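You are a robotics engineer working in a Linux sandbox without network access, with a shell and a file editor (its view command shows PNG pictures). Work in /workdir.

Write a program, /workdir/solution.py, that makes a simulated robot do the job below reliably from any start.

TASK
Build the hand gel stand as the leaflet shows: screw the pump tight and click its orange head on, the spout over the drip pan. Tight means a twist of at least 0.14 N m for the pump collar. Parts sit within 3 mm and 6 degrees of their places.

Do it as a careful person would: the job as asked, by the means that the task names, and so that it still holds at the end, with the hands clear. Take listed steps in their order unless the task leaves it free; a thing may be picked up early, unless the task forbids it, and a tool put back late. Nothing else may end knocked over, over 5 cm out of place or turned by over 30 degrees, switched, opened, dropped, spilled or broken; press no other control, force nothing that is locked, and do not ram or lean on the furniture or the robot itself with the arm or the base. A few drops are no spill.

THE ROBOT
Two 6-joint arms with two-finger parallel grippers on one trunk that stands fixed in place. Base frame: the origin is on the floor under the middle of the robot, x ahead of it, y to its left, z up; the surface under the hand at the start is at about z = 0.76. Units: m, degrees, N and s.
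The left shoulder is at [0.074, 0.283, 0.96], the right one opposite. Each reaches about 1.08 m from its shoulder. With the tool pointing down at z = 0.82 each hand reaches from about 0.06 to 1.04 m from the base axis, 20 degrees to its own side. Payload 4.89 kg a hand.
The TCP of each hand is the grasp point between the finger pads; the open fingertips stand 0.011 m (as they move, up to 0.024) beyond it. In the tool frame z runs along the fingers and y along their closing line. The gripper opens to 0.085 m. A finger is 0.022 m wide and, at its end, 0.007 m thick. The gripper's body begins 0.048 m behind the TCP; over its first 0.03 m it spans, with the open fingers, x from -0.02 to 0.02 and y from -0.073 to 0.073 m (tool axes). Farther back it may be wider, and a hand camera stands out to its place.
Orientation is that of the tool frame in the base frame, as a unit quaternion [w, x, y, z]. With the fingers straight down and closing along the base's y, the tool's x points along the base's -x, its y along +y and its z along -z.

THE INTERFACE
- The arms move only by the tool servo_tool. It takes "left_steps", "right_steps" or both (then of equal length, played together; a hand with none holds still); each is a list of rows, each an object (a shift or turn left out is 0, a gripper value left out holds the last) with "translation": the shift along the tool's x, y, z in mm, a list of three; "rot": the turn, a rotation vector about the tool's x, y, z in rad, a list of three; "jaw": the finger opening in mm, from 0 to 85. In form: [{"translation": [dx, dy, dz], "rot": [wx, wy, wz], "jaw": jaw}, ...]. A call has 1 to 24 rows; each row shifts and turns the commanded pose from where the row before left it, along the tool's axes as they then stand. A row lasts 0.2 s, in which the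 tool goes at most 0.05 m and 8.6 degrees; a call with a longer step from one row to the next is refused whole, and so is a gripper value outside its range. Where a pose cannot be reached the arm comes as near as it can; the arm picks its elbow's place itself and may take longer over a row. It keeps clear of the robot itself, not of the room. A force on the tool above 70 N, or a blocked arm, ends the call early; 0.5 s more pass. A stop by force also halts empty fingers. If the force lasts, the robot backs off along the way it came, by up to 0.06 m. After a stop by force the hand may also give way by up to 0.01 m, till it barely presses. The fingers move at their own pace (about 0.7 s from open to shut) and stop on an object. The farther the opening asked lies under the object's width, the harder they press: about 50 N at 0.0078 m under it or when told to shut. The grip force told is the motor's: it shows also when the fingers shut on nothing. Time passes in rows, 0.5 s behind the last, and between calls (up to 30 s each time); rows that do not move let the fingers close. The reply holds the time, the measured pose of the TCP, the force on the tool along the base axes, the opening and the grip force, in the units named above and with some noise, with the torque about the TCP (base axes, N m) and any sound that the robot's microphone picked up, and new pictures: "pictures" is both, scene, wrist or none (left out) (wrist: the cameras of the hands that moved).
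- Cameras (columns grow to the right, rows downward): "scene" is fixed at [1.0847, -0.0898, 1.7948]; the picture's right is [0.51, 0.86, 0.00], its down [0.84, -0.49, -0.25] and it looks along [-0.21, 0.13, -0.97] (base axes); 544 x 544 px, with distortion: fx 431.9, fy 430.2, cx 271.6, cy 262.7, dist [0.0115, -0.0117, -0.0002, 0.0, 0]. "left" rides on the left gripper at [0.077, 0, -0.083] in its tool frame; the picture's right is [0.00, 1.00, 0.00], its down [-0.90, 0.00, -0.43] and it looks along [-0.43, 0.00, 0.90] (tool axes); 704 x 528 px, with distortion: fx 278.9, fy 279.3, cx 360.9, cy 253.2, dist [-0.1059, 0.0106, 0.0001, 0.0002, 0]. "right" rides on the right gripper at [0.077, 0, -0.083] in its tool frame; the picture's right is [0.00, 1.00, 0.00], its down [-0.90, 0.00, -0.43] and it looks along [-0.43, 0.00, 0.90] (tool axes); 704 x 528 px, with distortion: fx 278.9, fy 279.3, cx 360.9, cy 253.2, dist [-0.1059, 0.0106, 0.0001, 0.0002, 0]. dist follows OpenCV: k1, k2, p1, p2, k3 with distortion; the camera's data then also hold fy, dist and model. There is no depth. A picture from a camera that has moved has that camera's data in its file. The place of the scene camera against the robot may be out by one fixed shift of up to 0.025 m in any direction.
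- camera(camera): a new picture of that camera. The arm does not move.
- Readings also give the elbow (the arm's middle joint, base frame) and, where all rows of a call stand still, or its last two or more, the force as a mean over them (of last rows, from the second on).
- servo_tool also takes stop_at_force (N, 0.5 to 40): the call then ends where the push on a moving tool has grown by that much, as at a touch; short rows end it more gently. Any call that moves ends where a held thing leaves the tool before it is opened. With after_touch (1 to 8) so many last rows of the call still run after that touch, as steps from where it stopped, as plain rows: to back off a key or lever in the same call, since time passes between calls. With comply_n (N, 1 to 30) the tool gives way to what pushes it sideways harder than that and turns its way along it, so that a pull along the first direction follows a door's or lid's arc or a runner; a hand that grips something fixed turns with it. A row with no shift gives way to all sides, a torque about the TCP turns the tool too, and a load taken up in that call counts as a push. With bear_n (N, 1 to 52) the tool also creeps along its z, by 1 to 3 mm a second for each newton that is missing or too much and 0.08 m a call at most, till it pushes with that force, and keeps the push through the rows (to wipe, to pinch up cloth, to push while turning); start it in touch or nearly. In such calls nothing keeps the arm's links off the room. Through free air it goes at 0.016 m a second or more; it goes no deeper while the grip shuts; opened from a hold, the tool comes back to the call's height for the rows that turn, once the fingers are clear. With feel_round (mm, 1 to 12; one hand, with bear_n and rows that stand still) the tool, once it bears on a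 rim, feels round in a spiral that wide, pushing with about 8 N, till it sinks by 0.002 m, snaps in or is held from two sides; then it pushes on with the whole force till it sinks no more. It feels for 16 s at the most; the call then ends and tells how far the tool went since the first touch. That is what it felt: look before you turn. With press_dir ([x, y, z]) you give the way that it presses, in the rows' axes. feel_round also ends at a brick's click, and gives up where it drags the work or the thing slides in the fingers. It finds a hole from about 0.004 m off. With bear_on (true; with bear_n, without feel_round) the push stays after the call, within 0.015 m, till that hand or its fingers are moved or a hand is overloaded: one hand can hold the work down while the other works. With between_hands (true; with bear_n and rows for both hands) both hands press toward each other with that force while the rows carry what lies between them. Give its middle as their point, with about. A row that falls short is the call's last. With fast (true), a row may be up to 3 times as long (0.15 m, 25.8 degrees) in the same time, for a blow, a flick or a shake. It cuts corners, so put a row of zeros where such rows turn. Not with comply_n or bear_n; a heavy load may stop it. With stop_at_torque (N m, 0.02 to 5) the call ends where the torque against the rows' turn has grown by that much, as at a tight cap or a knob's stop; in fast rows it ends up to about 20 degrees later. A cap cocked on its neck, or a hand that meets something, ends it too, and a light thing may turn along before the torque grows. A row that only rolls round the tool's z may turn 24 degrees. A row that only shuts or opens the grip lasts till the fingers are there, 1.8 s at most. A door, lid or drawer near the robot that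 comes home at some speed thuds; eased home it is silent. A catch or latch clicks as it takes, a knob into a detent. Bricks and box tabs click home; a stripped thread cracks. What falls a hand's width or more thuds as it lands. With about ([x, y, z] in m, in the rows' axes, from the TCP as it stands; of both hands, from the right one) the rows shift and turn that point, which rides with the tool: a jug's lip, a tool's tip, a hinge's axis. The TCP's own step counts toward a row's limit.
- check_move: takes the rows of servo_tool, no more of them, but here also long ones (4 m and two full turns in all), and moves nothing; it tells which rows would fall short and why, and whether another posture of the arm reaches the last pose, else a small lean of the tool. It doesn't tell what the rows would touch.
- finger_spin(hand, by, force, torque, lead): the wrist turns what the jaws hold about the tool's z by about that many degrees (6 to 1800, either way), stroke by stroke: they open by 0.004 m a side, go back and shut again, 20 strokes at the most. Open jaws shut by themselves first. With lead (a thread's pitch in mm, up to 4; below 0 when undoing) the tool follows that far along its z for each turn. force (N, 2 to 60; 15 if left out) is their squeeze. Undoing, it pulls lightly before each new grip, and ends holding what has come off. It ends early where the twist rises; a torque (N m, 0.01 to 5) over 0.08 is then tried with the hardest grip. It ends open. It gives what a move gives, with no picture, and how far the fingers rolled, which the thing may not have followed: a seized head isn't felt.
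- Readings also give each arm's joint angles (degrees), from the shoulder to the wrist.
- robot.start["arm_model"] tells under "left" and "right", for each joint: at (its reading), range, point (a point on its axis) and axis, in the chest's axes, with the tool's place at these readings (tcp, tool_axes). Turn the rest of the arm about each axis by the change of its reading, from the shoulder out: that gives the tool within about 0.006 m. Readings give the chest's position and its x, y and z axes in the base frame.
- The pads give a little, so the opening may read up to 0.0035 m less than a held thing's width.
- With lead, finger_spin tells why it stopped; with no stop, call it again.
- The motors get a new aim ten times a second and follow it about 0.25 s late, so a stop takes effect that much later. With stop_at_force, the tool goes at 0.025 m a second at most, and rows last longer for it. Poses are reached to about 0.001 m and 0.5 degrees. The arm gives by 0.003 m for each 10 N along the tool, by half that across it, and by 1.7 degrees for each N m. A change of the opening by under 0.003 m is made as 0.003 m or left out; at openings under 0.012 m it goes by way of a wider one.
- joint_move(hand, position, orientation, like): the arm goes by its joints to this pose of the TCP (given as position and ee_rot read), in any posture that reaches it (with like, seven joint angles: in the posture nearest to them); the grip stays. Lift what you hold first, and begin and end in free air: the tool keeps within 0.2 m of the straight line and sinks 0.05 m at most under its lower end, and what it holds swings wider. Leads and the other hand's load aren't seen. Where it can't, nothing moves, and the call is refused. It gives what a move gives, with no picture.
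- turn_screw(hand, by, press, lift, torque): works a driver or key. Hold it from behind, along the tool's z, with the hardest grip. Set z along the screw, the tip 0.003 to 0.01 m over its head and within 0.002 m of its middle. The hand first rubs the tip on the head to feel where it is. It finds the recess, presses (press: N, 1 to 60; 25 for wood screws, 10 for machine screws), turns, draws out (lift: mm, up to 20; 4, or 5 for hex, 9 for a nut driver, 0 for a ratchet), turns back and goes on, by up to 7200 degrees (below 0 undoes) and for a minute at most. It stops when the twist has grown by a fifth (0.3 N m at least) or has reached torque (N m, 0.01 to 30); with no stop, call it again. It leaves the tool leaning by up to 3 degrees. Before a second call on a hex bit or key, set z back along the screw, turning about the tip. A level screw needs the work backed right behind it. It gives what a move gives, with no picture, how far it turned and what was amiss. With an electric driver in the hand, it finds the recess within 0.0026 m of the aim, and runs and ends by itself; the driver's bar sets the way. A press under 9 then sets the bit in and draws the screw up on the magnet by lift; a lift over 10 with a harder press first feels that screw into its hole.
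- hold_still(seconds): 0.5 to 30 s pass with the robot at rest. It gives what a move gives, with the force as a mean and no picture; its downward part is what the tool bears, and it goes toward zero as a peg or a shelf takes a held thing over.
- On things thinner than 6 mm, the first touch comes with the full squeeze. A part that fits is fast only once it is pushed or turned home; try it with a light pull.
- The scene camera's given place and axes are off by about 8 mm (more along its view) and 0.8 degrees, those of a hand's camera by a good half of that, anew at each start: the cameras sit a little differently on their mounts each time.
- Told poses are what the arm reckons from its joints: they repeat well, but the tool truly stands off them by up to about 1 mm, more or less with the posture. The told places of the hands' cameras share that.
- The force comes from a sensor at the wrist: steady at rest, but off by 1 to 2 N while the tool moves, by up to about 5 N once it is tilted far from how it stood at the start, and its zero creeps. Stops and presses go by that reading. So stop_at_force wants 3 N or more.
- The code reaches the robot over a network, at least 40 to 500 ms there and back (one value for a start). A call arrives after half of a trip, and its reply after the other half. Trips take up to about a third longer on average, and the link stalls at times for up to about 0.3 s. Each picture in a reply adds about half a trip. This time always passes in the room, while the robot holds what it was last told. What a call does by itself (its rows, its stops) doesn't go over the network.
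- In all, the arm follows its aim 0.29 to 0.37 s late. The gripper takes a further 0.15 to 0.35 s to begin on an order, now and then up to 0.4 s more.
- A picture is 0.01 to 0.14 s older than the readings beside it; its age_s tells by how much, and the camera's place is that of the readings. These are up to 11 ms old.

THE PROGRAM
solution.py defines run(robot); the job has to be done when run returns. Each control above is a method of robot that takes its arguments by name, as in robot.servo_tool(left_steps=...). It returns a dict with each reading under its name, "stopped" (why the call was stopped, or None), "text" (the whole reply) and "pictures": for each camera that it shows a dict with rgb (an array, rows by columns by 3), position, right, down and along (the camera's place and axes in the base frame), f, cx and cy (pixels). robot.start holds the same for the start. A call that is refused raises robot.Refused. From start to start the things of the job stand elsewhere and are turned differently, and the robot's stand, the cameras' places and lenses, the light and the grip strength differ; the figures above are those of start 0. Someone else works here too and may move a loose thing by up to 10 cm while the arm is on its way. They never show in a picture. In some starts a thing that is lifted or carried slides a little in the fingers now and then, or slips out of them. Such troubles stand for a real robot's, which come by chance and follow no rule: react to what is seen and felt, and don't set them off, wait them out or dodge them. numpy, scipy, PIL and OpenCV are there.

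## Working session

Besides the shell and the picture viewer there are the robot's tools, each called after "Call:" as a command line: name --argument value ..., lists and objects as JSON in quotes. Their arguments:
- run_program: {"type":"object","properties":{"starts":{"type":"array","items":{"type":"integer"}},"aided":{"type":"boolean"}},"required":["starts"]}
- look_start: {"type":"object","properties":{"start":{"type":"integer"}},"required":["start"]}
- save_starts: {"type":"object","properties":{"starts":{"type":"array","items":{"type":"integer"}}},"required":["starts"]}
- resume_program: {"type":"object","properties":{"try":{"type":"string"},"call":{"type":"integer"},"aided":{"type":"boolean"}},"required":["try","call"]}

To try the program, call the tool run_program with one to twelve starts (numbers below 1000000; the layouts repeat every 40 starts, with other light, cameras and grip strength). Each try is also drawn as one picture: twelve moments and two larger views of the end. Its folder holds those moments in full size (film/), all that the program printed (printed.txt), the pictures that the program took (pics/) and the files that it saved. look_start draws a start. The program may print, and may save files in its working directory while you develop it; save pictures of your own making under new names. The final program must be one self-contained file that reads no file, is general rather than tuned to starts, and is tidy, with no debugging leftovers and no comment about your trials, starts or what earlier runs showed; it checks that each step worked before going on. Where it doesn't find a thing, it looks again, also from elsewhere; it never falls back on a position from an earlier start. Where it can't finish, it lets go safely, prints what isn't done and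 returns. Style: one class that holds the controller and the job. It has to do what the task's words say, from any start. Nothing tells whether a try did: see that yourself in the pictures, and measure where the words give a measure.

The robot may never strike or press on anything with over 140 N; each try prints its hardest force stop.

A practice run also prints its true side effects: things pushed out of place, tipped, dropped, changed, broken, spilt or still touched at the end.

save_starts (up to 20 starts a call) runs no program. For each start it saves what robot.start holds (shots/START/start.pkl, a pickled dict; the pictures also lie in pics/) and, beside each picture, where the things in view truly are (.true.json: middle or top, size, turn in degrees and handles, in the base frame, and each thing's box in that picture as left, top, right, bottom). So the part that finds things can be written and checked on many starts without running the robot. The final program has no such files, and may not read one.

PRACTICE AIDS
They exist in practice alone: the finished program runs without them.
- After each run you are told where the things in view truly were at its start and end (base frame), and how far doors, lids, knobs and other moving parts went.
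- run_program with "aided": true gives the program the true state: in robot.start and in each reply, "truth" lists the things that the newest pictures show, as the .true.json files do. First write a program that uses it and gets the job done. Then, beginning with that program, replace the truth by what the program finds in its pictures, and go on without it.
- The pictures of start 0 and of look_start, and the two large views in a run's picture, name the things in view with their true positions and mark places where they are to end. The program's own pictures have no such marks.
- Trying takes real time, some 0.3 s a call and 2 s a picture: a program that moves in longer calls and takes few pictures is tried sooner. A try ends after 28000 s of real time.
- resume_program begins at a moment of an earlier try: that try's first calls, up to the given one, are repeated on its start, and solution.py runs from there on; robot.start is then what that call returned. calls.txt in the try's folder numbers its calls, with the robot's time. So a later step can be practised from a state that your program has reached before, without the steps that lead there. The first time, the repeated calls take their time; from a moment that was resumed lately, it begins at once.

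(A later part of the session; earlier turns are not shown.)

```bash
cd /workdir && cp -r src tmp/src_ctx9 && cat src/a_model.py src/b_arm.py
```

```text
"""Builds the hand gel stand: finds the parts with the cameras, fits them in the leaflet's order, screws the pump
tight and clicks its head on.  Lengths are in mm, angles in degrees, poses are 4 x 4 matrices in the base frame."""
import collections
import contextlib
import itertools
from types import SimpleNamespace

import cv2
import numpy as np
from numpy.linalg import inv, norm
from scipy.ndimage import gaussian_filter1d, map_coordinates
from scipy.sparse.csgraph import dijkstra
from scipy.spatial.transform import Rotation

# ---------------------------------------------------------------------------------------------------- geometry
X, Y, Z = np.eye(3)


def pose(position=(0, 0, 0), rotation=np.eye(3)):
    position, rotation = np.asarray(position, float), np.asarray(rotation, float)
    T = np.zeros(np.broadcast_shapes(position.shape[:-1], rotation.shape[:-2]) + (4, 4))
    T[..., :3, :3], T[..., :3, 3], T[..., 3, 3] = rotation, position, 1
    return T


def twist(step):
    """The pose for a shift (first three numbers) and a rotation vector (last three)."""
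    step = np.asarray(step, float)
    rotation = Rotation.from_rotvec(step[..., 3:].reshape(-1, 3), degrees=True).as_matrix()
    return pose(step[..., :3], rotation.reshape(step.shape[:-1] + (3, 3)))


def untwist(T):
    return np.r_[T[:3, 3], Rotation.from_matrix(T[:3, :3]).as_rotvec(degrees=True)]


def turn(axis, angle):
    return twist(np.multiply.outer(angle, np.r_[0, 0, 0, axis]))


def apply(T, points):
    points = np.asarray(points, float)
    if points.ndim == 1:
        return T[..., :3, :3] @ points + T[..., :3, 3]
    return points @ T[..., :3, :3].swapaxes(-1, -2) + T[..., None, :3, 3]


def unit(vector):
    vector = np.asarray(vector, float)
    return vector / np.maximum(norm(vector, axis=-1, keepdims=True), 1e-9)


def angle_between(a, b):
    return np.degrees(np.arccos(np.clip((unit(a) * unit(b)).sum(-1), -1, 1)))


def align(way, goal):
    """The smallest turn that brings one direction onto another."""
    axis = np.cross(way, goal)
    return turn(unit(axis) if norm(axis) > 1e-6 else X, angle_between(way, goal))


def apart(A, B):
    """Distance and angle between two poses."""
    step = untwist(inv(A) @ B)
    return norm(step[:3]), norm(step[3:])


def between(A, B, shares):
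    step = untwist(inv(A) @ B)
    return A @ twist(np.multiply.outer(shares, step))


def lattice(*axes):
    return np.array(list(itertools.product(*map(np.atleast_1d, axes))), float).reshape(-1, len(axes))


# ------------------------------------------------------------------------------------------------------ shapes
NAVY, ORANGE, WHITE, GREEN, LABEL, GREY, PLAIN, HOLE = range(8)
TABLE = 760.0
BOARD = 10.5


def block(x, y, z, colour, kind='box'):
    """One piece of a shape.  A span is (from, to), or a half width."""
    spans = [(-s, s) if np.isscalar(s) else sorted(s) for s in (x, y, z)]
    return SimpleNamespace(spans=spans, colour=colour, kind=kind)


def disc(radius, z, colour, x=0, y=0):
    return block((x - radius, x + radius), (y - radius, y + radius), z, colour, 'round')


def inside(shape, points):
    q = (points[:, None] - shape.centre) / shape.half
    within = (abs(q) < 1).all(2) & (~shape.round | (q[..., 0] ** 2 + q[..., 1] ** 2 < 1))
    return within[:, shape.solid].any(1) & ~within[:, shape.colour == HOLE].any(1)


def distance(shape, points):
    """Distance of points from the shape, whose small holes count as filled."""
    nearest = np.full(len(points), np.inf)
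    for k in np.flatnonzero(shape.solid | ((shape.colour == HOLE) & (shape.half[:, 0] > 20))):
        x, y, z = abs(points - shape.centre[k]).T
        a, b, c = shape.half[k]
        x, y = (np.hypot(x, y) - a, np.full_like(y, -1e3)) if shape.round[k] else (x - a, y - b)
        if shape.solid[k]:
            outer = np.sqrt(np.maximum(x, 0) ** 2 + np.maximum(y, 0) ** 2 + np.maximum(z - c, 0) ** 2)
            nearest = np.minimum(nearest, outer + np.minimum(np.maximum(np.maximum(x, y), z - c), 0))
        else:
            nearest = np.maximum(nearest, np.minimum(-np.maximum(x, y), points[:, 2] - shape.centre[k, 2] + c))
    return nearest


def hidden(shape, eye, points):
    """Which points the shape hides from the eye (all in the shape's frame)."""
    length = norm(points - eye, axis=1)
    half = shape.half + np.where(shape.colour == HOLE, 0.1, -0.1)[:, None]
    start = (eye - shape.centre) / half
    way = ((points - eye) / length[:, None] + 1e-12)[:, None] / half
    low, high = (-1 - start) / way, (1 - start) / way
    enter, leave = np.minimum(low, high).max(2), np.maximum(low, high).min(2)
    a = way[..., 0] ** 2 + way[..., 1] ** 2
    b = way[..., 0] * start[:, 0] + way[..., 1] * start[:, 1]
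    root = np.sqrt(np.maximum(b * b - a * (start[:, 0] ** 2 + start[:, 1] ** 2 - 1), 0))
    enter = np.maximum(np.where(shape.round, np.maximum(enter, (-b - root) / a), enter), 0)
    leave = np.minimum(np.where(shape.round, np.minimum(leave, (root - b) / a), leave), length[:, None] - 0.6)
    hit = leave[:, shape.solid] > enter[:, shape.solid] + 1e-3
    for k in np.flatnonzero(shape.colour == HOLE):
        hit &= (enter[:, [k]] > enter[:, shape.solid]) | (leave[:, [k]] < leave[:, shape.solid])
    return hit.any(1)


def make_shape(pieces, spacing=2.0):
    """A solid made of boxes and upright cylinders, with points along its edges and on its surface."""
    spans = np.array([p.spans for p in pieces], float)
    shape = SimpleNamespace(centre=spans.mean(2), half=np.ptp(spans, axis=2) / 2,
                            colour=np.array([p.colour for p in pieces]),
                            round=np.array([p.kind == 'round' for p in pieces]),
                            paint=np.array([p.kind == 'paint' for p in pieces]))
    shape.solid = (shape.colour != HOLE) & ~shape.paint
    shape.tint = LABEL if LABEL in shape.colour else shape.colour[0]
    shape.low, shape.high = spans[shape.solid, :, 0].min(0), spans[shape.solid, :, 1].max(0)
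    shape.middle, shape.radius = (shape.low + shape.high) / 2, norm(shape.high - shape.low) / 2
    edges, skin = [], []
    for k, (centre, half) in enumerate(zip(shape.centre, shape.half)):
        fine = [np.linspace(-1, 1, int(2 * h / spacing) + 2)[1:-1] for h in half]
        coarse = [np.linspace(-1, 1, 2 * int(h / spacing + 1) + 1)[1::2] for h in half]
        if shape.round[k]:
            a = np.linspace(0, 2 * np.pi, max(8, int(2 * np.pi * half[0] / spacing)), endpoint=False)
            rim = np.c_[np.cos(a), np.sin(a), 0 * a]
            lines = [(rim + side * Z, np.cross(Z, rim), rim) for side in (-1, 1)]
            faces = [(rim[::2] + z * Z, rim[::2]) for z in coarse[2]]
            lid = lattice(coarse[0], coarse[1], 0)
            faces += [(lid[norm(lid, axis=1) < 1] + side * Z, side * Z) for side in (-1, 1)]
        else:
            lines = [(np.roll(lattice(fine[i], (-1, 1), (-1, 1)), i, 1), np.roll(X, i), np.roll(Y, i))
                     for i in range(3)]
            faces = [(np.roll(lattice(side, coarse[i - 2], coarse[i - 1]), i, 1), side * np.roll(X, i))
                     for i in range(3) for side in (-1, 1)]
        for spot, along, across in lines:
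            spot = centre + spot * half
            filled = sum(inside(shape, spot + 0.1 * (i * across + j * np.cross(along, across))).astype(int)
                         for i in (-1, 1) for j in (-1, 1))
            keep = (filled % 2 == 1) | (shape.paint[k] & (filled == 2))
            edges.append(np.c_[spot, along + 0 * spot][keep])
        for spot, normal in faces if shape.solid[k] else ():
            spot = centre + spot * half
            keep = inside(shape, spot - 0.1 * normal) & ~inside(shape, spot + 0.1 * normal)
            skin.append(np.c_[spot, normal + 0 * spot, np.full(len(spot), shape.colour[k])][keep])
    shape.edge, shape.edge_way = np.hsplit(np.concatenate(edges), 2)
    skin = np.concatenate(skin)
    shape.skin, shape.normal, shape.skin_colour = skin[:, :3], skin[:, 3:6], skin[:, 6].astype(int)
    for k in np.flatnonzero(shape.paint):
        shape.skin_colour[(abs(shape.skin - shape.centre[k]) < shape.half[k] + 0.01).all(1)] = shape.colour[k]
    shape.balls = np.c_[shape.skin[::6], np.full(len(shape.skin[::6]), 3.0)]
    return shape


# The parts stand as they do when built in: z is up and x points from the post to the drip pan.
SHAPES = {
    'foot': make_shape([block((-26, 160), 67.9, (2, 24), GREY), block(10.5, 10.5, (5, 24), HOLE),
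                        block((88.7, 147.3), 53.2, (17, 24), HOLE)], 3),
    'pan': make_shape([block(27.9, 51.9, (0, 3.4), GREY)]
                      + [block((25.2 * s, 27.9 * s), 51.9, (3.4, 20.3), GREY) for s in (-1, 1)]
                      + [block(25.2, (49.2 * s, 51.9 * s), (3.4, 20.3), GREY) for s in (-1, 1)]),
    'grid': make_shape([block(24, 47.9, (10, 13), NAVY), block(2, 15.5, (13, 28.6), NAVY)]
                       + [block(22, (43.6 * s, 46.1 * s), (0, 10), NAVY) for s in (-1, 1)]
                       + [block((6 * s, 19 * s), (y - 2, y + 2), (10, 13), HOLE)
                          for s in (-1, 1) for y in range(-40, 41, 8)]),
    'post': make_shape([block(9.6, 9.6, (0, 190), GREY)]),
    'cradle': make_shape([block((-14.8, 29), 14.8, (0, 29.5), NAVY), block((28.2, 83.8), 27.9, (0, 29.5), NAVY),
                          block(10.5, 10.5, (0, 29.5), HOLE), block((31, 81), 25, (0, 29.5), HOLE)]),
    'sleeve': make_shape([block(13.7, 13.7, (0, 55.9), ORANGE), block(10.5, 10.5, (0, 55.9), HOLE)]),
    'bottle': make_shape([block(24, 19.3, (3, 83.2), WHITE), block(19.3, 24, (3, 83.2), WHITE)]
                         + [disc(4.7, (3, 83.2), WHITE, x, y) for x in (-19.3, 19.3) for y in (-19.3, 19.3)]
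                         + [block(19.3, 19.3, (0, 3), WHITE), disc(13, (3, 100.6), WHITE), disc(13.5, (100.6, 110.1), WHITE),
                            disc(9.8, (20, 110.1), HOLE), block(19.2, 24, (32.3, 77.2), LABEL, 'paint'),
                            block(24, 19.2, (32.3, 77.2), LABEL, 'paint')]),
    'ring': make_shape([block(14.8, 14.8, (0, 19.6), NAVY), block((14.8, 40), 12, (0, 5.7), NAVY),
                        disc(24, (0, 5.7), NAVY, 56), block(10.5, 10.5, (0, 19.6), HOLE),
                        disc(14.3, (0, 5.7), HOLE, 56)]),
    'pump': make_shape([disc(16.9, (0, 18.9), WHITE), disc(7.8, (18.9, 23.3), WHITE), disc(5, (23.3, 40.5), WHITE),
                        disc(2.5, (-79.4, 0), WHITE)]),
    'head': make_shape([disc(13, (0, 11.7), ORANGE), disc(14.2, (11.7, 18.4), ORANGE),
                        block((10, 49.5), 4.6, (12.4, 17.5), ORANGE), block((43.5, 49.5), 3.5, (7.2, 12.4), ORANGE)]),
    'sign': make_shape([block(14.8, 14.8, (0, 25.6), NAVY), block(2.5, 54.7, (25.6, 88.9), NAVY),
                        block(2.5, 54.7, (25.6, 41.2), WHITE, 'paint')]),
    # The board carries the post's holder and two wooden blocks.
    'board': make_shape([block(154.5, 339.5, (0, BOARD), GREEN), block((-117, -73), (-172, -128), (BOARD, 40.3), PLAIN),
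                         block((-115, -75), (130, 170), (BOARD, 96.5), PLAIN),
                         block((-104, -86), (256, 274), (BOARD, 24), PLAIN)], 5),
    'leaflet': make_shape([block(1, 210, (0, 297), WHITE)], 6),
    # Room to keep out of: beyond the board's ends (a scale and a spray bottle; packs of wipes and a tub), and more.
    'beside': make_shape([block((-115, 55), (370, 590), (0, 18), PLAIN), block((-118, 58), (367, 593), (0, 21), PLAIN),
                          block((-500, -250), (630, 900), (0, 290), PLAIN),
                          block((-250, 250), (620, 900), (0, 50), PLAIN), block((-110, 400), (-740, -420), (0, 60), PLAIN),
                          block((-220, 400), (-740, -465), (0, 155), PLAIN), block(600, (-1300, -740), (0, 330), PLAIN)], 200),
    'easel': make_shape([block((-back, 2), 214, (-5, top), PLAIN)
                         for back, top in ((175, 115), (115, 195), (55, 265), (10, 302))], 50),
    'unseen room': make_shape([block((330, 1500), 1500, (-500, 0), PLAIN)], 400),
    'hand room': make_shape([block((-80, 110), 90, (-330, 30), PLAIN)], 50),
}


def symmetries(count, over=None):
    """Turns that leave a part as it was: so many about its z and, with a height, also end over end."""
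    turns = list(turn(Z, np.arange(count) * 360 / count))
    return np.array(turns + ([T @ pose(over * Z) @ turn(X, 180) for T in turns] if over else []))


def part(seat, gates, same, rests, grips, carrying=(), push=4):
    """seat: its place in the foot's frame.  gates: what it slips into or over on its way down, and how far above the
    seat.  same: its symmetries.  rests: which of its directions can point up as it lies about.  grips: closing axis,
    width and points to pinch.  carrying: more grips, which only serve to put it elsewhere.  push: the force, in N,
    with which it may be pushed through a gate."""
    return SimpleNamespace(seat=pose(seat), gates=gates, rise=gates[0][1], same=same, rests=unit(rests), push=push,
                           grips=[(*grip, True) for grip in grips] + [(*grip, False) for grip in carrying])


def radial(width, spots, angles):
    """Grips on something round and upright, with the closing axis turned from y by each of the angles."""
    return [(turn(Z, angle)[:3, 1], width, spots) for angle in angles]


# In the leaflet's order.
PARTS = {
    'pan': part((118, 0, 17.7), [('foot', 7)], symmetries(2), [Z, -Z, X, Y],
                [(X, 55.8, lattice(0, (-30, 0, 30), (12, 16))), (X, 2.7, lattice(26.5, (-24, 24), 14)),
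                 (Y, 2.7, lattice((-13, -5, 5, 13), 50.5, 14))], [(Z, 20.3, lattice(0, (-45, 45), 10.2))]),
    'grid': part((118, 0, 21.5), [('pan', 17), ('pan', 7)], symmetries(2), [Z, (0.58, 0, -0.82), (0.98, 0, 0.2)],
                 [(X, 4, lattice(0, (-6, 0, 6), 22.5)), (Y, 31, lattice(0, 0, 23))],
                 [(X, 48, lattice(0, (-30, 0, 30), 11.5))]),
    'post': part((0, 0, 5), [('foot', 19)], symmetries(4, 190), [Z, X],
                 [(X, 19.8, lattice(0, 0, (95, 130, 155, 172)))]),
    'cradle': part((0, 0, 24.4), [('post', 171), ('foot', 0)], symmetries(1, 29.5), [Z, (0.29, 0.96, 0)],
                   [(Y, 29.6, lattice((-6, 4, 14), 0, (15, 22))), (Y, 55.8, lattice((42, 56, 70), 0, (13, 20))),
                    (X, 2.8, lattice(82.4, (-8, 0, 8), (17, 25)))]),
    'sleeve': part((0, 0, 54.2), [('post', 141), ('foot', 0)], symmetries(4, 55.9), [Z, X],
                   [(X, 27.4, lattice(0, (-8, 0, 8), (20, 32, 44)))], [(Z, 55.9, lattice(0, 0, 28))]),
    'bottle': part((56, 0, 24), [('cradle', 29)], symmetries(4), [Z, X],
                   [(X, 48, lattice(0, (-10, 0, 10), (45, 58, 72)))] + radial(27, lattice(0, 0, 97), (0, 30, 60)),
                   push=13),
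    'ring': part((0, 0, 110.8), [('post', 85), ('bottle', 23)], symmetries(1),
                 [Z, (-0.21, 0, -0.98), (0.13, 0.99, 0), (0.13, -0.99, 0)],
                 [(Y, 29.6, lattice((-7, 0, 7), 0, (11, 15))), (X, 29.6, lattice(0, (-5, 5), 15))]
                 + radial(48, lattice(56, 0, 7), (-30, 0, 30))),
    'pump': part((56, 0, 125), [('bottle', 90), ('bottle', 9)], symmetries(24), [X],
                 [(X, 33.8, lattice(0, (-4, 0, 4), (7, 10.5, 14)))],
                 [(X, 10, lattice(0, 0, 37)), (X, 5, lattice(0, 0, (-20, -40)))]),
    'head': part((56, 0, 150), [('pump', 10)], symmetries(1), [Z, -Z, (-0.2, 0.97, 0.1), (-0.2, -0.97, 0.1)],
                 radial(28.4, lattice(0, 0, (10, 14)), range(-60, 61, 20)),
                 [(Y, 9.2, lattice(32, 0, 15)), (X, 63.7, lattice(17.6, 0, (11, 15)))]),
    'sign': part((0, 0, 173.6), [('post', 22)], symmetries(2), [Z, (0.98, 0, -0.19), (0, 0.54, 0.84)],
                 [(X, 5, lattice(0, (-40, 0, 40), (60, 78))), (Y, 29.6, lattice((-8, 0, 8), 0, (6, 12, 18))),
                  (X, 29.6, lattice(0, (-6, 0, 6), (12, 18)))]),
}
PLAINEST_FIRST = ('cradle', 'sign', 'bottle', 'grid', 'ring', 'pan', 'pump', 'sleeve', 'head', 'post')
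ALL_ROUND = unit([way for way in lattice(*[range(-2, 3)] * 3) if abs(way).max() == 2 and way.sum() % 2 == 0])
HOLDER = pose((-95, -150, 11))
COLLAR = 33.8
PITCH = 3.0
THREAD = 6.0


# ------------------------------------------------------------------------------------------------------- robot
SIDES = {'left': -1, 'right': 1}
JOINT_LOW = np.array([-75, -40, 14, -62, 18, -170])
JOINT_HIGH = np.array([50, 108, 152, 200, 162, 170])
CAMERA = pose((77, 0, -82.7), np.c_[Y, -X, Z]) @ turn(X, -25.5)
DOWN = turn(Y, 180)


def joints(side, tool):
    """Joint angles for tool poses (elbow up); NaN where the arm does not reach."""
    s, z = SIDES[side], tool[..., :3, 2]
    wrist = tool[..., :3, 3] - 242 * z - (60, -420 * s, 960)
    with np.errstate(invalid='ignore'):
        swing = np.arctan2(wrist[..., 1], wrist[..., 0]) - np.arcsin(134 * s / norm(wrist[..., :2], axis=-1))
        out = np.stack([np.cos(swing), np.sin(swing), 0 * swing], -1)
        across = np.cross(Z, out)
        link = unit(np.cross(z, across))
        reach, height = ((wrist - 100 * link) * out).sum(-1), (wrist - 100 * link)[..., 2]
        elbow = np.arccos((reach ** 2 + height ** 2 - 425 ** 2 - 392 ** 2) / (2 * 425 * 392))
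        lift = np.arctan2(reach, height) - np.arctan2(392 * np.sin(elbow), 425 + 392 * np.cos(elbow))
        pitch = lift + elbow + np.arctan2(link[..., 2], (link * out).sum(-1))
        x = tool[..., :3, 0]
        roll = s * np.arctan2((x * np.cross(link, z)).sum(-1), -(x * link).sum(-1))
        q = np.degrees(np.stack([s * swing, lift, elbow, pitch, np.arccos(s * (z * across).sum(-1)), roll], -1))
        return np.where(((q > JOINT_LOW) & (q < JOINT_HIGH)).all(-1, keepdims=True), q, np.nan)


def forward(side, q):
    """Tool poses for joint angles, and balls (x, y, z, radius) that cover the arm."""
    s = SIDES[side]
    swing, lift, elbow, pitch, yaw, roll = np.moveaxis(np.radians(q)[..., None], -2, 0)
    out = np.cos(swing) * X + np.sin(s * swing) * Y
    across = np.cross(Z, out)
    shoulder = np.array([60, -420 * s, 960])
    knee = shoulder + 425 * (out * np.sin(lift) + Z * np.cos(lift))
    end = knee + 392 * (out * np.sin(lift + elbow) + Z * np.cos(lift + elbow))
    link = out * np.cos(lift + elbow - pitch) - Z * np.sin(lift + elbow - pitch)
    first = end + 134 * s * across
    wrist = first + 100 * link
    z = s * np.cos(yaw) * across + np.sin(yaw) * np.cross(across, link)
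    x = -np.cos(roll) * link + np.sin(s * roll) * np.cross(link, z)
    inward = s * across
    bars = [(shoulder + 138 * inward, knee + 138 * inward, 12, 56), (knee + 138 * inward, knee, 1, 104),
            (knee + 46 * inward, knee, 2, 63), (knee + 7 * inward, end + 7 * inward, 14, 50),
            (end - 20 * inward, first, 6, 46), (first - 20 * link, wrist + 20 * link, 6, 45)]
    balls = [np.concatenate([a + t * (b - a), radius + 0 * swing], -1)
             for a, b, count, radius in bars for t in np.linspace(0, 1, count)]
    return pose(wrist + 242 * z, np.stack([x, np.cross(z, x), z], -1)), np.stack(balls, -2)


def fingertip(gap):
    """How far the fingertips stand beyond the TCP."""
    return np.sqrt(57.1 ** 2 - (gap / 2 - 5) ** 2) - 33.1


def hand_balls(gap):
    """Balls that cover the hand, in the tool frame; those of the fingers come first."""
    tip, half = fingertip(gap), gap / 2
    knuckle = np.interp(gap, (0, 25, 50, 85), (54, 58, 61, 64)), np.interp(gap, (0, 25, 50, 85), (-62, -67, -74, -85))
    bars = [((-10, 0, 10), (half + 1, tip - 1), (half + 6, tip - 1), 2, 1),
            ((-7.3, 0, 7.3), (half + 3.75, tip - 4), (half + 3.75, tip - 17), 3, 3.75),
            ((-5, 5), (half + 6.5, tip - 24), (half + 6.5, tip - 42), 3, 6.5),
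            ((-11, 11), (half + 20, tip - 45), knuckle, 3, 10), ((-11, 11), (45, -90), (30, -95), 2, 12),
            ((-12, 0, 12), (13, -78), (half + 7, tip - 46), 4, 7), ((-10, 10), (10, -58), (30, -62), 2, 11),
            ((-47,), (7, -96), (7, -108), 2, 16), ((55, 80), (0, -104), (0, -104), 1, 25),
            ((88,), (5, -92), (5, -116), 2, 14), ((0,), (0, -112), (0, -262), 6, 44)]
    balls = [(x, side * y, z, radius) for xs, a, b, count, radius in bars for y, z in np.linspace(a, b, count)
             for x in xs for side in ((-1, 1) if y else (1,))]
    return np.array(balls)


FINGER_BALLS = 42
LEAST_ROOM = (1.8, 4)


def carry(T, balls):
    moved = apply(T, balls[:, :3])
    return np.concatenate([moved, np.broadcast_to(balls[:, 3:], moved.shape[:-1] + (1,))], -1)


def clearance(balls, obstacles, enough=30.0, floor=TABLE):
    """The distance of each ball from the table and from the obstacles, a list of (shape, pose)."""
    points, radius = np.ascontiguousarray(balls[..., :3]).reshape(-1, 3), balls[..., 3].ravel()
    gap = np.minimum(points[:, 2] - radius - floor, enough)
    square = np.einsum('ij,ij->i', points, points)
    for shape, T in obstacles:
        middle = apply(T, shape.middle)
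        top = middle[2] + abs(T[2, :3]) @ (shape.high - shape.middle)
        near = np.flatnonzero((points[:, 2] - radius < top + enough)
                              & (square - 2 * points @ middle + middle @ middle < (shape.radius + enough + radius) ** 2))
        if len(near):
            gap[near] = np.minimum(gap[near], distance(shape, apply(inv(T), points[near])) - radius[near])
    return gap.reshape(balls.shape[:-1])


def room_for(side, tools, balls, obstacles, enough=30.0):
    """The clearance of the fingers and that of all the rest at tool poses; none where the arm does not reach."""
    q = joints(side, tools)
    room = np.zeros((len(tools), 2))
    good = ~np.isnan(q[:, 0])
    if good.any():
        gaps = clearance(np.concatenate([carry(tools[good], balls), forward(side, q[good])[1]], 1), obstacles, enough)
        room[good] = np.c_[gaps[:, :FINGER_BALLS].min(1), gaps[:, FINGER_BALLS:].min(1)]
    return room


def opening_for(width):
    return max(width + 12, 17)


def make_grasps(name, scant=False):
    """Ways to hold a part: the tool's pose in its frame, the width, what speaks against the hold (a push from below
    turns the part, or it blocks the camera), and whether it serves to fit the part.  With scant there are many more,
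    also those that take it by its very edge."""
    shape, grasps = SHAPES[name], []
    for axis, width, spots, firm in PARTS[name].grips:
        tip = fingertip(width)
        tilts = turn(Y, np.arange(0, 360, 7.5 if scant else 15.0))
        ways = np.concatenate([align(Y, axis) @ tilts @ turn(Z, flip) for flip in (0, 180)])
        held = (pose(spots)[:, None] @ ways).reshape(-1, 1, 4, 4) @ pose(np.outer(np.arange(7, -10, -2) - tip, Z))
        shut, alone = hand_balls(width + 2), [(shape, np.eye(4))]
        good = clearance(carry(held, shut[:FINGER_BALLS]), alone, 5, -np.inf).min(-1) > 0.4
        good[good] = clearance(carry(held[good], shut[FINGER_BALLS:]), alone, 5, -np.inf).min(-1) > 3
        for back in (0, 12, 25, 40):
            coming = carry(held[good] @ pose(-back * Z), hand_balls(opening_for(width)))
            good[good] = clearance(coming, alone, 5, -np.inf).min(-1) > 2.5
        raised = good & (apply(held, shut[:FINGER_BALLS, :3])[..., 2].min(-1) > shape.low[2] + 4)
        deepest = np.any([some & (some.cumsum(1) == 1) for some in (good, raised)], 0)
        pad = lattice(np.arange(-10, 11, 2), 0, tip - np.arange(1, 36, 2))
        for tool in held[good if scant else deepest]:
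            touch = np.all([inside(shape, apply(tool, pad + s * (width / 2 - 0.5) * Y)) for s in (-1, 1)], 0)
            if touch.sum() >= (4 if scant else 8):
                contact = apply(tool, pad[touch])
                middle = contact.mean(0)
                strain = (10 + abs(np.cross(middle, Z) @ axis)) / norm(contact - middle, axis=1).mean()
                strain += (45 / distance(shape, apply(tool, CAMERA[None, :3, 3]))[0]) ** 4
                grasps.append((tool, width, strain, firm and not scant))
    return np.array(grasps, [('tool', float, (4, 4)), ('width', float), ('strain', float), ('firm', bool)])


def awkwardness(side, tools, room):
    """What speaks against tool poses: their tilt, little room for fingers and hand, and joints near their ends."""
    q = joints(side, tools)
    cost = (angle_between(tools[..., :3, 2], -Z) / 40) ** 2 + ((6, 16) / np.maximum(room, 0.1)).sum(-1)
    cost += (25 / q[..., 2]) ** 2 + ((q[..., 4] - 90) / 65) ** 4 + (q[..., 5] / 170) ** 4
    return np.where((room > LEAST_ROOM).all(-1), cost, np.inf)


def around(points, distance):
    """Tool poses from which a hand's camera looks at one of the points."""
    ways = [DOWN] + [turn(Z, a) @ turn(Y, tilt) @ DOWN for tilt in (25, 45, 60) for a in range(0, 360, 30)]
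    cameras = (np.array(ways)[:, None] @ turn(Z, np.arange(0, 360, 45.0))).reshape(-1, 4, 4)
    return (pose(points)[:, None] @ cameras @ pose(-distance * Z) @ turn(X, -16) @ inv(CAMERA)).reshape(-1, 4, 4)
```

```bash
cd /workdir && cat src/c_fit.py src/d_find.py
```

```text
# ---------------------------------------------------------------------------------------------------- pictures
def make_view(camera, picture, mount, balls):
    """A picture with its camera.  The mount, shared by all views of a camera, corrects the camera's told place."""
    u, _, v = np.linalg.svd(np.c_[picture['right'], picture['down'], picture['along']])
    return SimpleNamespace(camera=camera, image=np.array(picture['rgb'], np.uint8), mount=mount, balls=balls,
                           told=pose(1000 * np.array(picture['position']), u @ v), lens=picture['dist'],
                           focus=np.array([picture['f'], picture['fy']]),
                           middle=np.array([picture['cx'], picture['cy']]), colours=None, carried=[])


def eye_of(view):
    return view.told @ twist(view.mount)


def project(view, points):
    """Pixels of points in the camera's frame."""
    flat = points[..., :2] / np.maximum(points[..., 2:], 1)
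    square = np.minimum(flat[..., :1] ** 2 + flat[..., 1:] ** 2, 4)
    return flat * (1 + view.lens[0] * square + view.lens[1] * square ** 2) * view.focus + view.middle


def sample(image, pixels, blend=cv2.INTER_LINEAR):
    flat = np.asarray(pixels, np.float32).reshape(-1, 2)
    padded = np.zeros((len(flat) // 512 + 1, 512, 2), np.float32)
    padded.reshape(-1, 2)[:len(flat)] = flat
    values = cv2.remap(image, padded, None, blend, borderMode=cv2.BORDER_REPLICATE)
    return values.reshape(-1, image.shape[2])[:len(flat)].reshape(pixels.shape[:-1] + (-1,)).astype(np.float32)


def in_sight(view, points, obstacles=()):
    """Which points the view shows: inside the picture, and hidden neither by the robot nor by the obstacles."""
    camera = eye_of(view)
    eye = camera[:3, 3]
    pixels = project(view, apply(inv(camera), points))
    seen = ((pixels > 6) & (pixels < np.array(view.image.shape[1::-1]) - 7)).all(1)
    seen &= (points - eye) @ camera[:3, 2] > 20
    if not seen.any():
        return seen
    way, length = unit(points[seen] - eye), norm(points[seen] - eye, axis=1)
    axis = unit(way.mean(0))
    spread = angle_between(way, axis).max()

    def in_cone(centres, radii):
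        far = norm(centres - eye, axis=-1)
        wide = np.degrees(np.arcsin(np.minimum(radii / far, 1)))
        return (far - radii < length.max()) & ((angle_between(centres - eye, axis) < spread + wide) | (far < radii))

    balls = view.balls[in_cone(view.balls[:, :3], view.balls[:, 3] + 1)]
    balls = balls[(balls[:, :3] - eye) @ camera[:3, 2] > balls[:, 3]]
    along = np.minimum(way @ (balls[:, :3] - eye).T, length[:, None] + 2)
    miss = norm(balls[:, :3] - eye, axis=1) ** 2 - 2 * along * (way @ (balls[:, :3] - eye).T) + along ** 2
    free = (miss > (balls[:, 3] + 1) ** 2).all(1)
    for shape, T in [*obstacles, *view.carried]:
        if in_cone(apply(T, shape.middle), shape.radius):
            free &= ~hidden(shape, apply(inv(T), eye), apply(inv(T), points[seen]))
    seen[seen] = free
    return seen


def outline(view, shape, T, obstacles, outer_only=False):
    """The edge points of a shape that a view shows, in the shape's frame, with their pixels' normals and weights.
    On request only those against the background, with their normals pointing out."""
    to_camera = inv(eye_of(view)) @ T
    eye = inv(to_camera)[:3, 3]
    points, ways = [shape.edge], [shape.edge_way]
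    for k in np.flatnonzero(shape.round & shape.solid):
        x, y, _ = eye - shape.centre[k]
        radius, _, half = shape.half[k]
        if np.hypot(x, y) > 1.2 * radius:
            for a in np.arctan2(y, x) + np.array([-1, 1]) * np.arccos(radius / np.hypot(x, y)):
                heights = np.linspace(-half, half, int(half) + 2)[1:-1]
                points.append(shape.centre[k] + lattice(radius * np.cos(a), radius * np.sin(a), heights))
                ways.append(np.tile(Z, (len(heights), 1)))
    points, ways = np.concatenate(points), np.concatenate(ways)
    keep = ~hidden(shape, eye, points)
    keep[keep] = in_sight(view, apply(T, points[keep]), obstacles)
    points, ways = points[keep], ways[keep]
    if outer_only:
        ray = unit(points - eye)
        beside = points + np.multiply.outer((0.7, 5, -0.7, -5), unit(np.cross(ways, ray)))
        free = ~hidden(shape, eye, (eye + 2 * (beside - eye)).reshape(-1, 3)).reshape(2, 2, -1).any(1)
        for k in np.flatnonzero(shape.paint & (shape.colour != shape.tint)):
            free &= (abs(points - shape.centre[k]) > shape.half[k] + 0.1).any(1)
        points, ways = np.r_[points[free[0]], points[free[1]]], np.r_[ways[free[0]], -ways[free[1]]]
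    along = project(view, apply(to_camera, points + ways)) - project(view, apply(to_camera, points))
    return points, unit(along)[:, ::-1] * (1, -1), np.minimum(norm(along, axis=1), 1.5)


def nearest_edges(view, pixels, normals, span, colour=None):
    """For each pixel the way along its normal to the best edge within the span, and how plain that edge is.
    With a colour, only edges at which that colour ends count."""
    offsets = np.arange(-span - 2, span + 2.01, 0.5)
    line = pixels[:, None] + offsets[:, None] * normals[:, None]
    lines = line + np.multiply.outer((-1.5, 0, 1.5), normals[:, None, ::-1] * (1, -1))
    if colour is None:
        profile = sample(view.image, lines, cv2.INTER_CUBIC).mean(0)
        slope = 2 * norm(gaussian_filter1d(profile, 1.2, axis=1, order=1), axis=2)
    else:
        profile = 30 / 255 * sample(view.colours, lines).mean(0)[..., [colour]]
        slope = 2 * np.maximum(-gaussian_filter1d(profile[..., 0], 1.5, axis=1, order=1), 0)
    before, at, after, offsets = slope[:, 3:-5], slope[:, 4:-4], slope[:, 5:-3], offsets[4:-4]
    score = np.where((at >= before) & (at > after), np.sqrt(at) * np.exp(-(offsets / span) ** 2), 0)
    best = np.arange(len(pixels)), score.argmax(1)
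    fine = 0.25 * (before - after)[best] / np.minimum((before - 2 * at + after)[best], -1e-6)
    faint = 2.5 + profile.mean((1, 2)) / 25
    return offsets[best[1]] + np.clip(fine, -0.5, 0.5), np.minimum(at[best] / faint, 1) ** 2 * (score[best] > 0)


def guess(shape, T, doubt, frame=None):
    """A shape at a pose that may be off by the doubt: three shifts and three turns in the frame."""
    frame = pose(apply(T, shape.middle)) if frame is None else frame
    return SimpleNamespace(shape=shape, pose=T, frame=frame, doubt=np.array(doubt, float), match=0.0, seen=0.0)


def fit_edges(guesses, views, obstacles, spans=(5, 3, 2, 2), calibrate=False, by_colour=False):
    """Moves the guesses, and on request the cameras' mounts, till their edges lie on those in the pictures.
    Each guess is told how much edge was in sight (seen) and what share of that was found (match)."""
    mounts = {view.camera: view.mount for view in views} if calibrate else {}
    doubts = [g.doubt for g in guesses] + [(0.3, 0.3, 0.3, 0.04, 0.04, 0.04)] * len(views)
    doubts += [(4, 4, 8, 0.5, 0.5, 0.5)] * len(mounts)
    spread = np.diag(np.ravel(doubts) ** 2)
    for j, view in enumerate(views, len(guesses)):  # blurred, bevelled edges leave a small thing's distance in doubt
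        first = guesses[0].shape
        way = apply(inv(eye_of(view)) @ guesses[0].pose, first.middle) * 0.4 / np.median(first.high - first.low)
        spread[6 * j:6 * j + 3, 6 * j:6 * j + 3] += np.outer(way, way)
    prior = inv(spread)
    state = np.zeros((len(doubts), 6))
    state[len(guesses) + len(views):] = np.reshape(list(mounts.values()), (-1, 6))
    starts = [inv(g.frame) @ g.pose for g in guesses]
    for span in spans:
        found = []
        for (i, g), (j, view) in itertools.product(enumerate(guesses), enumerate(views, len(guesses))):
            others = obstacles + [(o.shape, o.pose) for o in guesses if o is not g]
            points, normals, weights = outline(view, g.shape, g.pose, others, by_colour)
            if len(points):
                pixels = project(view, apply(inv(eye_of(view) @ twist(state[j])) @ g.pose, points))
                offsets, plain = nearest_edges(view, pixels, normals, span, g.shape.tint if by_colour else None)
                found.append((i, j, view, points, normals, pixels + offsets[:, None] * normals, weights, plain))
        for _ in range(3):
            matrix, pull, tally = prior.copy(), prior @ state.ravel(), np.zeros((len(guesses), 2))
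            for i, j, view, points, normals, targets, weights, plain in found:
                g, camera = guesses[i], eye_of(view) @ twist(state[j])
                seen = apply(inv(camera) @ g.pose, points)
                misses = ((project(view, seen + np.r_[[0 * X], np.eye(3) / 10][:, None]) - targets) * normals).sum(-1)
                miss, slope = misses[0], 10 * (misses[1:] - misses[0]).T
                push = slope @ camera[:3, :3].T @ g.frame[:3, :3]
                lever = apply(inv(g.frame) @ g.pose, points)
                by_camera = -np.c_[slope, np.radians(np.cross(seen, slope))]
                blocks = {i: np.c_[push, np.radians(np.cross(lever, push))], j: by_camera}
                if calibrate:
                    blocks[len(guesses) + len(views) + list(mounts).index(view.camera)] = by_camera
                jacobian = np.hstack(list(blocks.values()))
                index = np.concatenate([6 * k + np.arange(6) for k in blocks])
                trust = weights * plain / (1 + (miss / (0.3 * span)) ** 2) ** 2 * min(1.0, 300 / weights.sum())
                matrix[np.ix_(index, index)] += jacobian.T @ (jacobian * trust[:, None])
                pull[index] += jacobian.T @ (trust * miss)
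                tally[i] += weights @ (plain * np.exp(-miss ** 2)), weights.sum()
            state -= np.linalg.solve(matrix, pull).reshape(-1, 6)
            for g, start, step, (match, seen) in zip(guesses, starts, state, tally):
                g.pose, g.match, g.seen = g.frame @ twist(step) @ start, match / max(seen, 1), seen
            for mount, step in zip(mounts.values(), state[len(guesses) + len(views):]):
                mount[:] = step


def soft(value, width):
    return 0.5 + 0.5 * np.tanh(value / width)


def colour_shares(image, reference):
    """How much (of 255) each pixel has of each of the colours, judged against the green of the board.
    Returns that green too; the reference stands in for it where the picture shows little of the board."""
    light = np.log(cv2.GaussianBlur(image.astype(np.float32), (0, 0), 0.8) + 6)
    red, blue = light[..., 0] - light[..., 1], light[..., 2] - light[..., 1]
    board = (red < -0.08) & (blue < 0) & (red + blue < -0.22) & (light[..., 1] > 3.8)
    if board.mean() > 0.02:
        reference = np.median(light[board], axis=0)
    light = light - reference.astype(np.float32)
    red, blue, bright = light[..., 0] - light[..., 1], light[..., 2] - light[..., 1], light.mean(2)
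    glow = light[..., 0] + red + blue  # an orange part is brighter and less yellow than the wood around it
    nearby = cv2.medianBlur(np.clip(128 + 50 * glow[::4, ::4], 128, 255).astype(np.uint8), 27)
    glow = glow - (cv2.resize(nearby.astype(np.float32), glow.shape[::-1]) - 128) / 50
    cool = soft(blue - 0.5 * red - 0.24, 0.07)
    navy = cool * soft(blue + 0.6 * red - 0.3, 0.06)
    orange = soft(red - 0.43, 0.06) * soft(glow - 0.22, 0.12)
    neutral = soft(red + blue - 0.16, 0.07) * soft(0.22 - abs(red - blue), 0.07)
    white, grey = neutral * soft(bright + 0.45, 0.2), neutral * soft(bright + 1, 0.2)
    green = soft(0.14 - np.hypot(red, blue), 0.04) * soft(bright + 1.1, 0.2)
    shares = np.dstack([navy, orange, white, green, np.minimum(white + cool - navy, 1), grey])
    return (255 * shares + 0.5).astype(np.uint8), reference


def colour_room(views, low, high, step, obstacles):
    """For each colour and each cell of a box, how surely the views show that colour there."""
    counts = np.ceil((np.array(high) - low) / step / 4).astype(int)
    shares, fine = np.zeros((GREY + 1, *4 * counts), np.float32), step * lattice(*[np.arange(4) - 1.5] * 3)
    for x in range(counts[0]):
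        slab = low + step * (4 * lattice(x, range(counts[1]), range(counts[2])) + 1.5)
        total, weight = np.zeros((len(slab), len(fine), GREY + 1)), np.full((len(slab), 1, 1), 0.3)
        for view in views:
            if (seen := in_sight(view, slab, obstacles)).any():
                near = np.minimum(350 / norm(slab[seen] - view.told[:3, 3], axis=1), 1.4)[:, None, None] ** 2
                pixels = project(view, apply(inv(eye_of(view)), slab[seen, None] + fine))
                total[seen] += near * sample(view.colours, pixels) / 255
                weight[seen] += near
        total = (total / weight).reshape(*counts[1:], 4, 4, 4, -1).transpose(5, 2, 0, 3, 1, 4)
        shares[:, 4 * x:4 * x + 4] = total.reshape(GREY + 1, 4, *4 * counts[1:]) ** 2
    return SimpleNamespace(low=np.array(low), step=step, shares=shares)


def make_probes(colour, inner, outer):
    """Points where a colour should be and points where it should not, with weights that add up to 1 and -1."""
    groups = [np.random.default_rng(0).permutation(points)[:150] for points in (inner, outer)]
    weights = [np.full(len(points), sign / len(points)) for points, sign in zip(groups, (1, -1))]
    return SimpleNamespace(colour=colour, points=np.concatenate(groups), weights=np.concatenate(weights, dtype='f4'))


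def probes_of(shape, up):
    """Probes in a shape's skin and beside it, as it is seen from above."""
    mine = (shape.skin_colour == shape.tint) | (shape.tint == LABEL)
    outer = shape.skin + 7 * shape.normal
    beside = ~np.any([hidden(shape, 1e5 * up, outer - 200 * up + aside) for aside in 3 * np.r_[np.eye(3), -np.eye(3)]], 0)
    return make_probes(shape.tint, (shape.skin - shape.normal)[mine], outer[beside])


def colour_fit(room, probes, poses):
    """How well the probes, at each of the poses, fit the colours in the room."""
    cells = np.moveaxis((apply(poses, probes.points) - room.low) / room.step, -1, 0)
    return map_coordinates(room.shares[probes.colour], cells, order=1, mode='nearest') @ probes.weights


def search_colours(room, probes, turns, spots, count):
    """The poses, of the turns at the spots, in which the probes best fit the colours in the room; best first."""
    points = apply(turns, probes.points)
    reach = norm(points, axis=2).max()
    cells, offsets = (np.round(some / room.step).astype(int) for some in (spots - room.low, points))
    before = np.maximum(-cells.min(0) - offsets.min((0, 1)), 0)
    after = np.maximum(cells.max(0) + offsets.max((0, 1)) + 1 - room.shares.shape[1:], 0)
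    padded = np.pad(room.shares[probes.colour], np.c_[before, after], 'edge')
    strides = np.array(padded.strides) // padded.itemsize
    first = (cells + before) @ strides
    scores = np.array([padded.ravel()[first[:, None] + offset] @ probes.weights for offset in offsets @ strides])
    found = []
    for _ in range(count):
        k, at = np.unravel_index(scores.argmax(), scores.shape)
        found.append(pose(spots[at]) @ turns[k])
        alike = norm(points - points[k], axis=2).mean(1) < reach / 4
        scores[np.ix_(alike, norm(spots - spots[at], axis=1) < reach / 3)] = -1
    return found


def ground(things, points):
    """The height of the table, or of the board, foot or scale on it, under the points."""
    height = np.full(points.shape[:-1], TABLE)
    for name, frame in (('board', 'board'), ('foot', 'foot'), ('beside', 'board')):
        centre, half = SHAPES[name].centre[0], SHAPES[name].half[0]
        over = (abs(apply(inv(things[frame]), points) - centre)[..., :2] < half[:2]).all(-1)
        height = np.where(over, np.maximum(height, things[frame][2, 3] + centre[2] + half[2]), height)
    return height


def relief(things, names):
    """A function that tells how high the ground, with these parts on it, is under points."""
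    def cells(points):
        return tuple(np.moveaxis(np.clip(points[..., :2] / 5 + 300, 0, 599).astype(int), -1, 0))

    tops = np.zeros((600, 600))
    for name in names:
        skin = apply(things[name], SHAPES[name].skin)
        np.maximum.at(tops, cells(skin), skin[:, 2])
    tops = cv2.dilate(tops, np.ones((3, 3)))
    return lambda points: np.maximum(ground(things, points), tops[cells(points)])


def grounded(shape, T, things):
    """The pose set down on the ground, if it is nearly there."""
    points = apply(T, shape.edge)
    gap = np.percentile(points[:, 2] - ground(things, points), 1)
    return pose(-gap * Z) @ T if abs(gap) < 4 else T


def resting(shape, up, yaws):
    """Turns of a shape that lies on the origin's level with this direction up, its middle over the origin."""
    T = align(up, Z)
    T = pose(-apply(T, shape.middle) * (1, 1, 0) - apply(T, shape.edge)[:, 2].min() * Z) @ T
    return turn(Z, np.asarray(yaws, float)) @ T


def nestle(room, probes, shape, T, floor):
    """Shifts, turns and tilts a shape on the floor till it lies low and fits the colours best."""
    random = np.random.default_rng(0)
    rim = random.permutation(shape.edge)[:120]
    for size in (1, 1, 0.8, 0.6, 0.5, 0.4, 0.3):
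        steps = random.normal(0, size, (70, 6)) * (3, 3, 0, 8, 8, 8) * (random.random((70, 6)) < 0.6)
        middle = pose(apply(T, shape.middle))
        tries = middle @ twist(np.r_[np.zeros((1, 6)), steps]) @ inv(middle) @ T
        points = apply(tries, rim)
        tries[:, 2, 3] += (floor(points) - points[..., 2]).max(1)
        scores = colour_fit(room, probes, tries)
        best = np.argmax(scores - 0.5 * apply(tries, shape.middle)[:, 2] / shape.radius)
        T = tries[best]
    return SimpleNamespace(pose=T, probes=probes, colour=scores[best])


def same_place(name, A, B, within):
    """Whether two poses of a part are nearly the same, its symmetries aside."""
    corners = lattice(*np.c_[SHAPES[name].low, SHAPES[name].high])
    return norm(apply(A @ PARTS[name].same, corners) - apply(B, corners), axis=2).mean(1).min() < within


def clearest(views, shape, T, obstacles, count):
    """The views that show most of a thing."""
    points = apply(T, shape.balls[:, :3])
    worth = [in_sight(view, points, obstacles).sum() / norm(view.told[:3, 3] - points[0]) for view in views]
    return [views[k] for k in np.argsort(worth)[::-1][:count]]


def fit_part(shape, T, views, obstacles, rough):
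    """Fits a part to the pictures: a rough pose first by the outline of its colour."""
    if rough:
        found = guess(shape, T, (5, 5, 4, 10, 10, 10))
        fit_edges([found], views, obstacles, (10, 6, 4), by_colour=True)
        T = found.pose
    found = guess(shape, T, (3, 3, 3, 5, 5, 5))
    fit_edges([found], views, obstacles, (3, 2, 2))
    return found


def evidence(found):
    """How much edge a fit explains beyond chance.  Undersides are plain and fit easily, so they count less."""
    return found.seen * (found.match - 0.45) * (0.5 if found.pose[2, 2] < -0.5 else 1)


def polish(shape, T, views, obstacles):
    """Fits a part from several starts near a pose, also turned over and set level, and keeps the best fit."""
    random, middle, up = np.random.default_rng(0), pose(shape.middle), T[2, :3]
    flips = twist(np.c_[np.zeros((4, 3)), 180 * np.eye(4, 3, -1)])
    if abs(up).max() < 0.999:
        flips = np.r_[flips, align(np.where(abs(up) == abs(up).max(), up, 0), up) @ flips]
    flips = middle @ flips @ inv(middle)
    fits = [fit_part(shape, T @ flip, views, obstacles, rough) for flip in flips for rough in (False, True)]
    for size in (1, 0.7, 0.5):
        best = max(fits, key=evidence)
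        nudges = middle @ twist(random.normal(0, size, (2, 6)) * (2, 2, 2, 4, 4, 4)) @ inv(middle)
        fits += [fit_part(shape, best.pose @ nudge, views, obstacles, False) for nudge in nudges]
    return max(fits, key=evidence)


def find_part(name, room, views, things, fallen):
    """The best fit of a part in the room, or None.  A fallen part may lean any way, and lie on other parts."""
    shape, rough = SHAPES[name], []
    floor = relief(things, PARTS.keys() & things.keys() if fallen else ())
    ups, each, most = (np.r_[PARTS[name].rests, ALL_ROUND], 2, 24) if fallen else (PARTS[name].rests, 6, 9)
    obstacles = [(SHAPES[other], T) for other, T in things.items()]
    shares = cv2.dilate(room.shares[shape.tint].max(2), np.ones((5, 5)))
    spots = np.argwhere(shares[::2, ::2] > 0.3) * 2 * room.step + room.low[:2]
    spots = np.c_[spots, floor(np.pad(spots, ((0, 0), (0, 1))))]
    taken = obstacles + [(SHAPES['beside'], things['board']), (SHAPES['easel'], things['leaflet'])]
    spots = spots[clearance(np.pad(spots + 8 * Z, ((0, 0), (0, 1))), taken) > 2]
    spots = np.r_[spots, spots[spots[:, 2] == TABLE] + BOARD * Z]  # a part may jut out over the board's edge
    if not len(spots):
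        return None
    for up in ups:
        probes = probes_of(shape, up)
        rough += [nestle(room, probes, shape, T, floor)
                  for T in search_colours(room, probes, resting(shape, up, range(0, 360, 12)), spots, each)]
    fits, tried = [], []
    for start in sorted(rough, key=lambda start: -start.colour):
        near = [T for T in tried if norm(apply(T, shape.middle) - apply(start.pose, shape.middle)) < shape.radius]
        if len(tried) < most and len(near) < most / 3 and not any(same_place(name, start.pose, T, 6) for T in near):
            tried.append(start.pose)
            found = fit_part(shape, start.pose, clearest(views, shape, start.pose, obstacles, 5), obstacles, True)
            fits.append((found.match + 0.5 * colour_fit(room, start.probes, found.pose), found.pose))
    T = max(fits, key=lambda pair: pair[0])[1]
    found = polish(shape, T, clearest(views, shape, T, obstacles, 5), obstacles)
    return found if np.median(clearance(carry(found.pose, shape.balls), taken)) > -2 else None


def find_parts(names, views, things, points, least):
    """The poses of those of the parts that show, with at least this match, on the stretch of table under the points."""
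    things = dict(things)
    room = colour_room(views, np.r_[points.min(0)[:2], TABLE + 1], np.r_[points.max(0)[:2], TABLE + 155], 3,
                       [(SHAPES[name], T) for name, T in things.items() if name not in PARTS])

    def blank(shape, T):
        middle, reach = (apply(T, shape.middle) - room.low) / room.step, (shape.radius + 10) / room.step
        spans = [np.flatnonzero(abs(np.arange(count) - at) < reach) for count, at in zip(room.shares.shape[1:], middle)]
        cells = np.stack(np.meshgrid(*spans), -1).reshape(-1, 3)
        x, y, z = cells[distance(shape, apply(inv(T), room.low + room.step * cells)) <= 7].T
        room.shares[:, x, y, z] = 0

    for name in PARTS.keys() & things.keys():
        blank(SHAPES[name], things[name])
    rounds = zip(np.maximum((0.72, 0.62, 0.62, 0), least), (False, False, True, False))
    for wanted, fallen in dict.fromkeys(rounds):
        for name in [name for name in names if name not in things]:
            best = find_part(name, room, views, things, fallen)
            if best and best.match > wanted and best.seen > 100:
                things[name] = best.pose
                blank(best.shape, best.pose)
    return {name: things[name] for name in names if name in things}


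def find_board(views):
    """The poses of the board and the foot on it, with how well they match the pictures; measures the cameras too."""
    room = colour_room(views, (250, -700, TABLE + BOARD), (1300, 700, TABLE + BOARD + 1), 5, [])
    green = cv2.morphologyEx((room.shares[GREEN, :, :, 0] > 0.25).astype(np.uint8), cv2.MORPH_OPEN, np.ones((4, 4)))
    patches = cv2.findContours(green, cv2.RETR_EXTERNAL, cv2.CHAIN_APPROX_SIMPLE)[0]
    if not patches:
        return None
    largest = max(cv2.contourArea(patch) for patch in patches)
    (y, x), (wide, high), angle = cv2.minAreaRect(np.concatenate([p for p in patches if cv2.contourArea(p) > largest / 8]))
    tries = []
    for flip in (0, 180):
        T = pose((room.low[0] + 5 * x, room.low[1] + 5 * y, TABLE)) @ turn(Z, flip - angle + 90 * (high > wide))
        guesses = [guess(SHAPES['board'], T, (10, 10, 0.2, 0.05, 0.05, 2)),
                   guess(SHAPES['foot'], T @ pose((-50, 0, BOARD)), (8, 8, 0.2, 0.05, 0.05, 3))]
        for view in views:
            view.mount[:] = 0
        fit_edges(guesses, views, [], (12, 8, 5, 3, 2, 2), calibrate=True)
        tries.append((guesses, [view.mount.copy() for view in views]))
    guesses, mounts = max(tries, key=lambda tried: sum(g.match for g in tried[0]))
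    for view, mount in zip(views, mounts):
        view.mount[:] = mount
    return guesses


def find_leaflet(views, board):
    """The leaflet leans back behind the board; its lower half shows best against the table."""
    spots = apply(board, lattice(np.arange(-360, -150, 6), np.arange(-280, 281, 6), 0))
    room = colour_room(views, spots.min(0) - (150, 270, 0), spots.max(0) + (150, 270, 150), 6, [])
    heights = np.arange(8, 150, 12)
    rim = np.r_[lattice(0, (-222, -235, 222, 235), heights), lattice((12, 24), np.arange(-200, 201, 16), -6)]
    sheet = np.r_[lattice(0, (-198, -185, 185, 198), heights), lattice(0, np.arange(-180, 181, 20), (10, 25, 90))]
    turns = pose(rotation=board[:3, :3]) @ turn(Z, np.arange(-15, 16, 3.0)) @ turn(Y, -27)
    T = search_colours(room, make_probes(WHITE, sheet, rim), turns, spots, 1)[0]
    found = guess(SHAPES['leaflet'], T, (8, 8, 0.5, 0.2, 0.2, 2), pose(T[:3, 3]))
    fit_edges([found], views, [], (8, 6, 4, 3))
    return found
```

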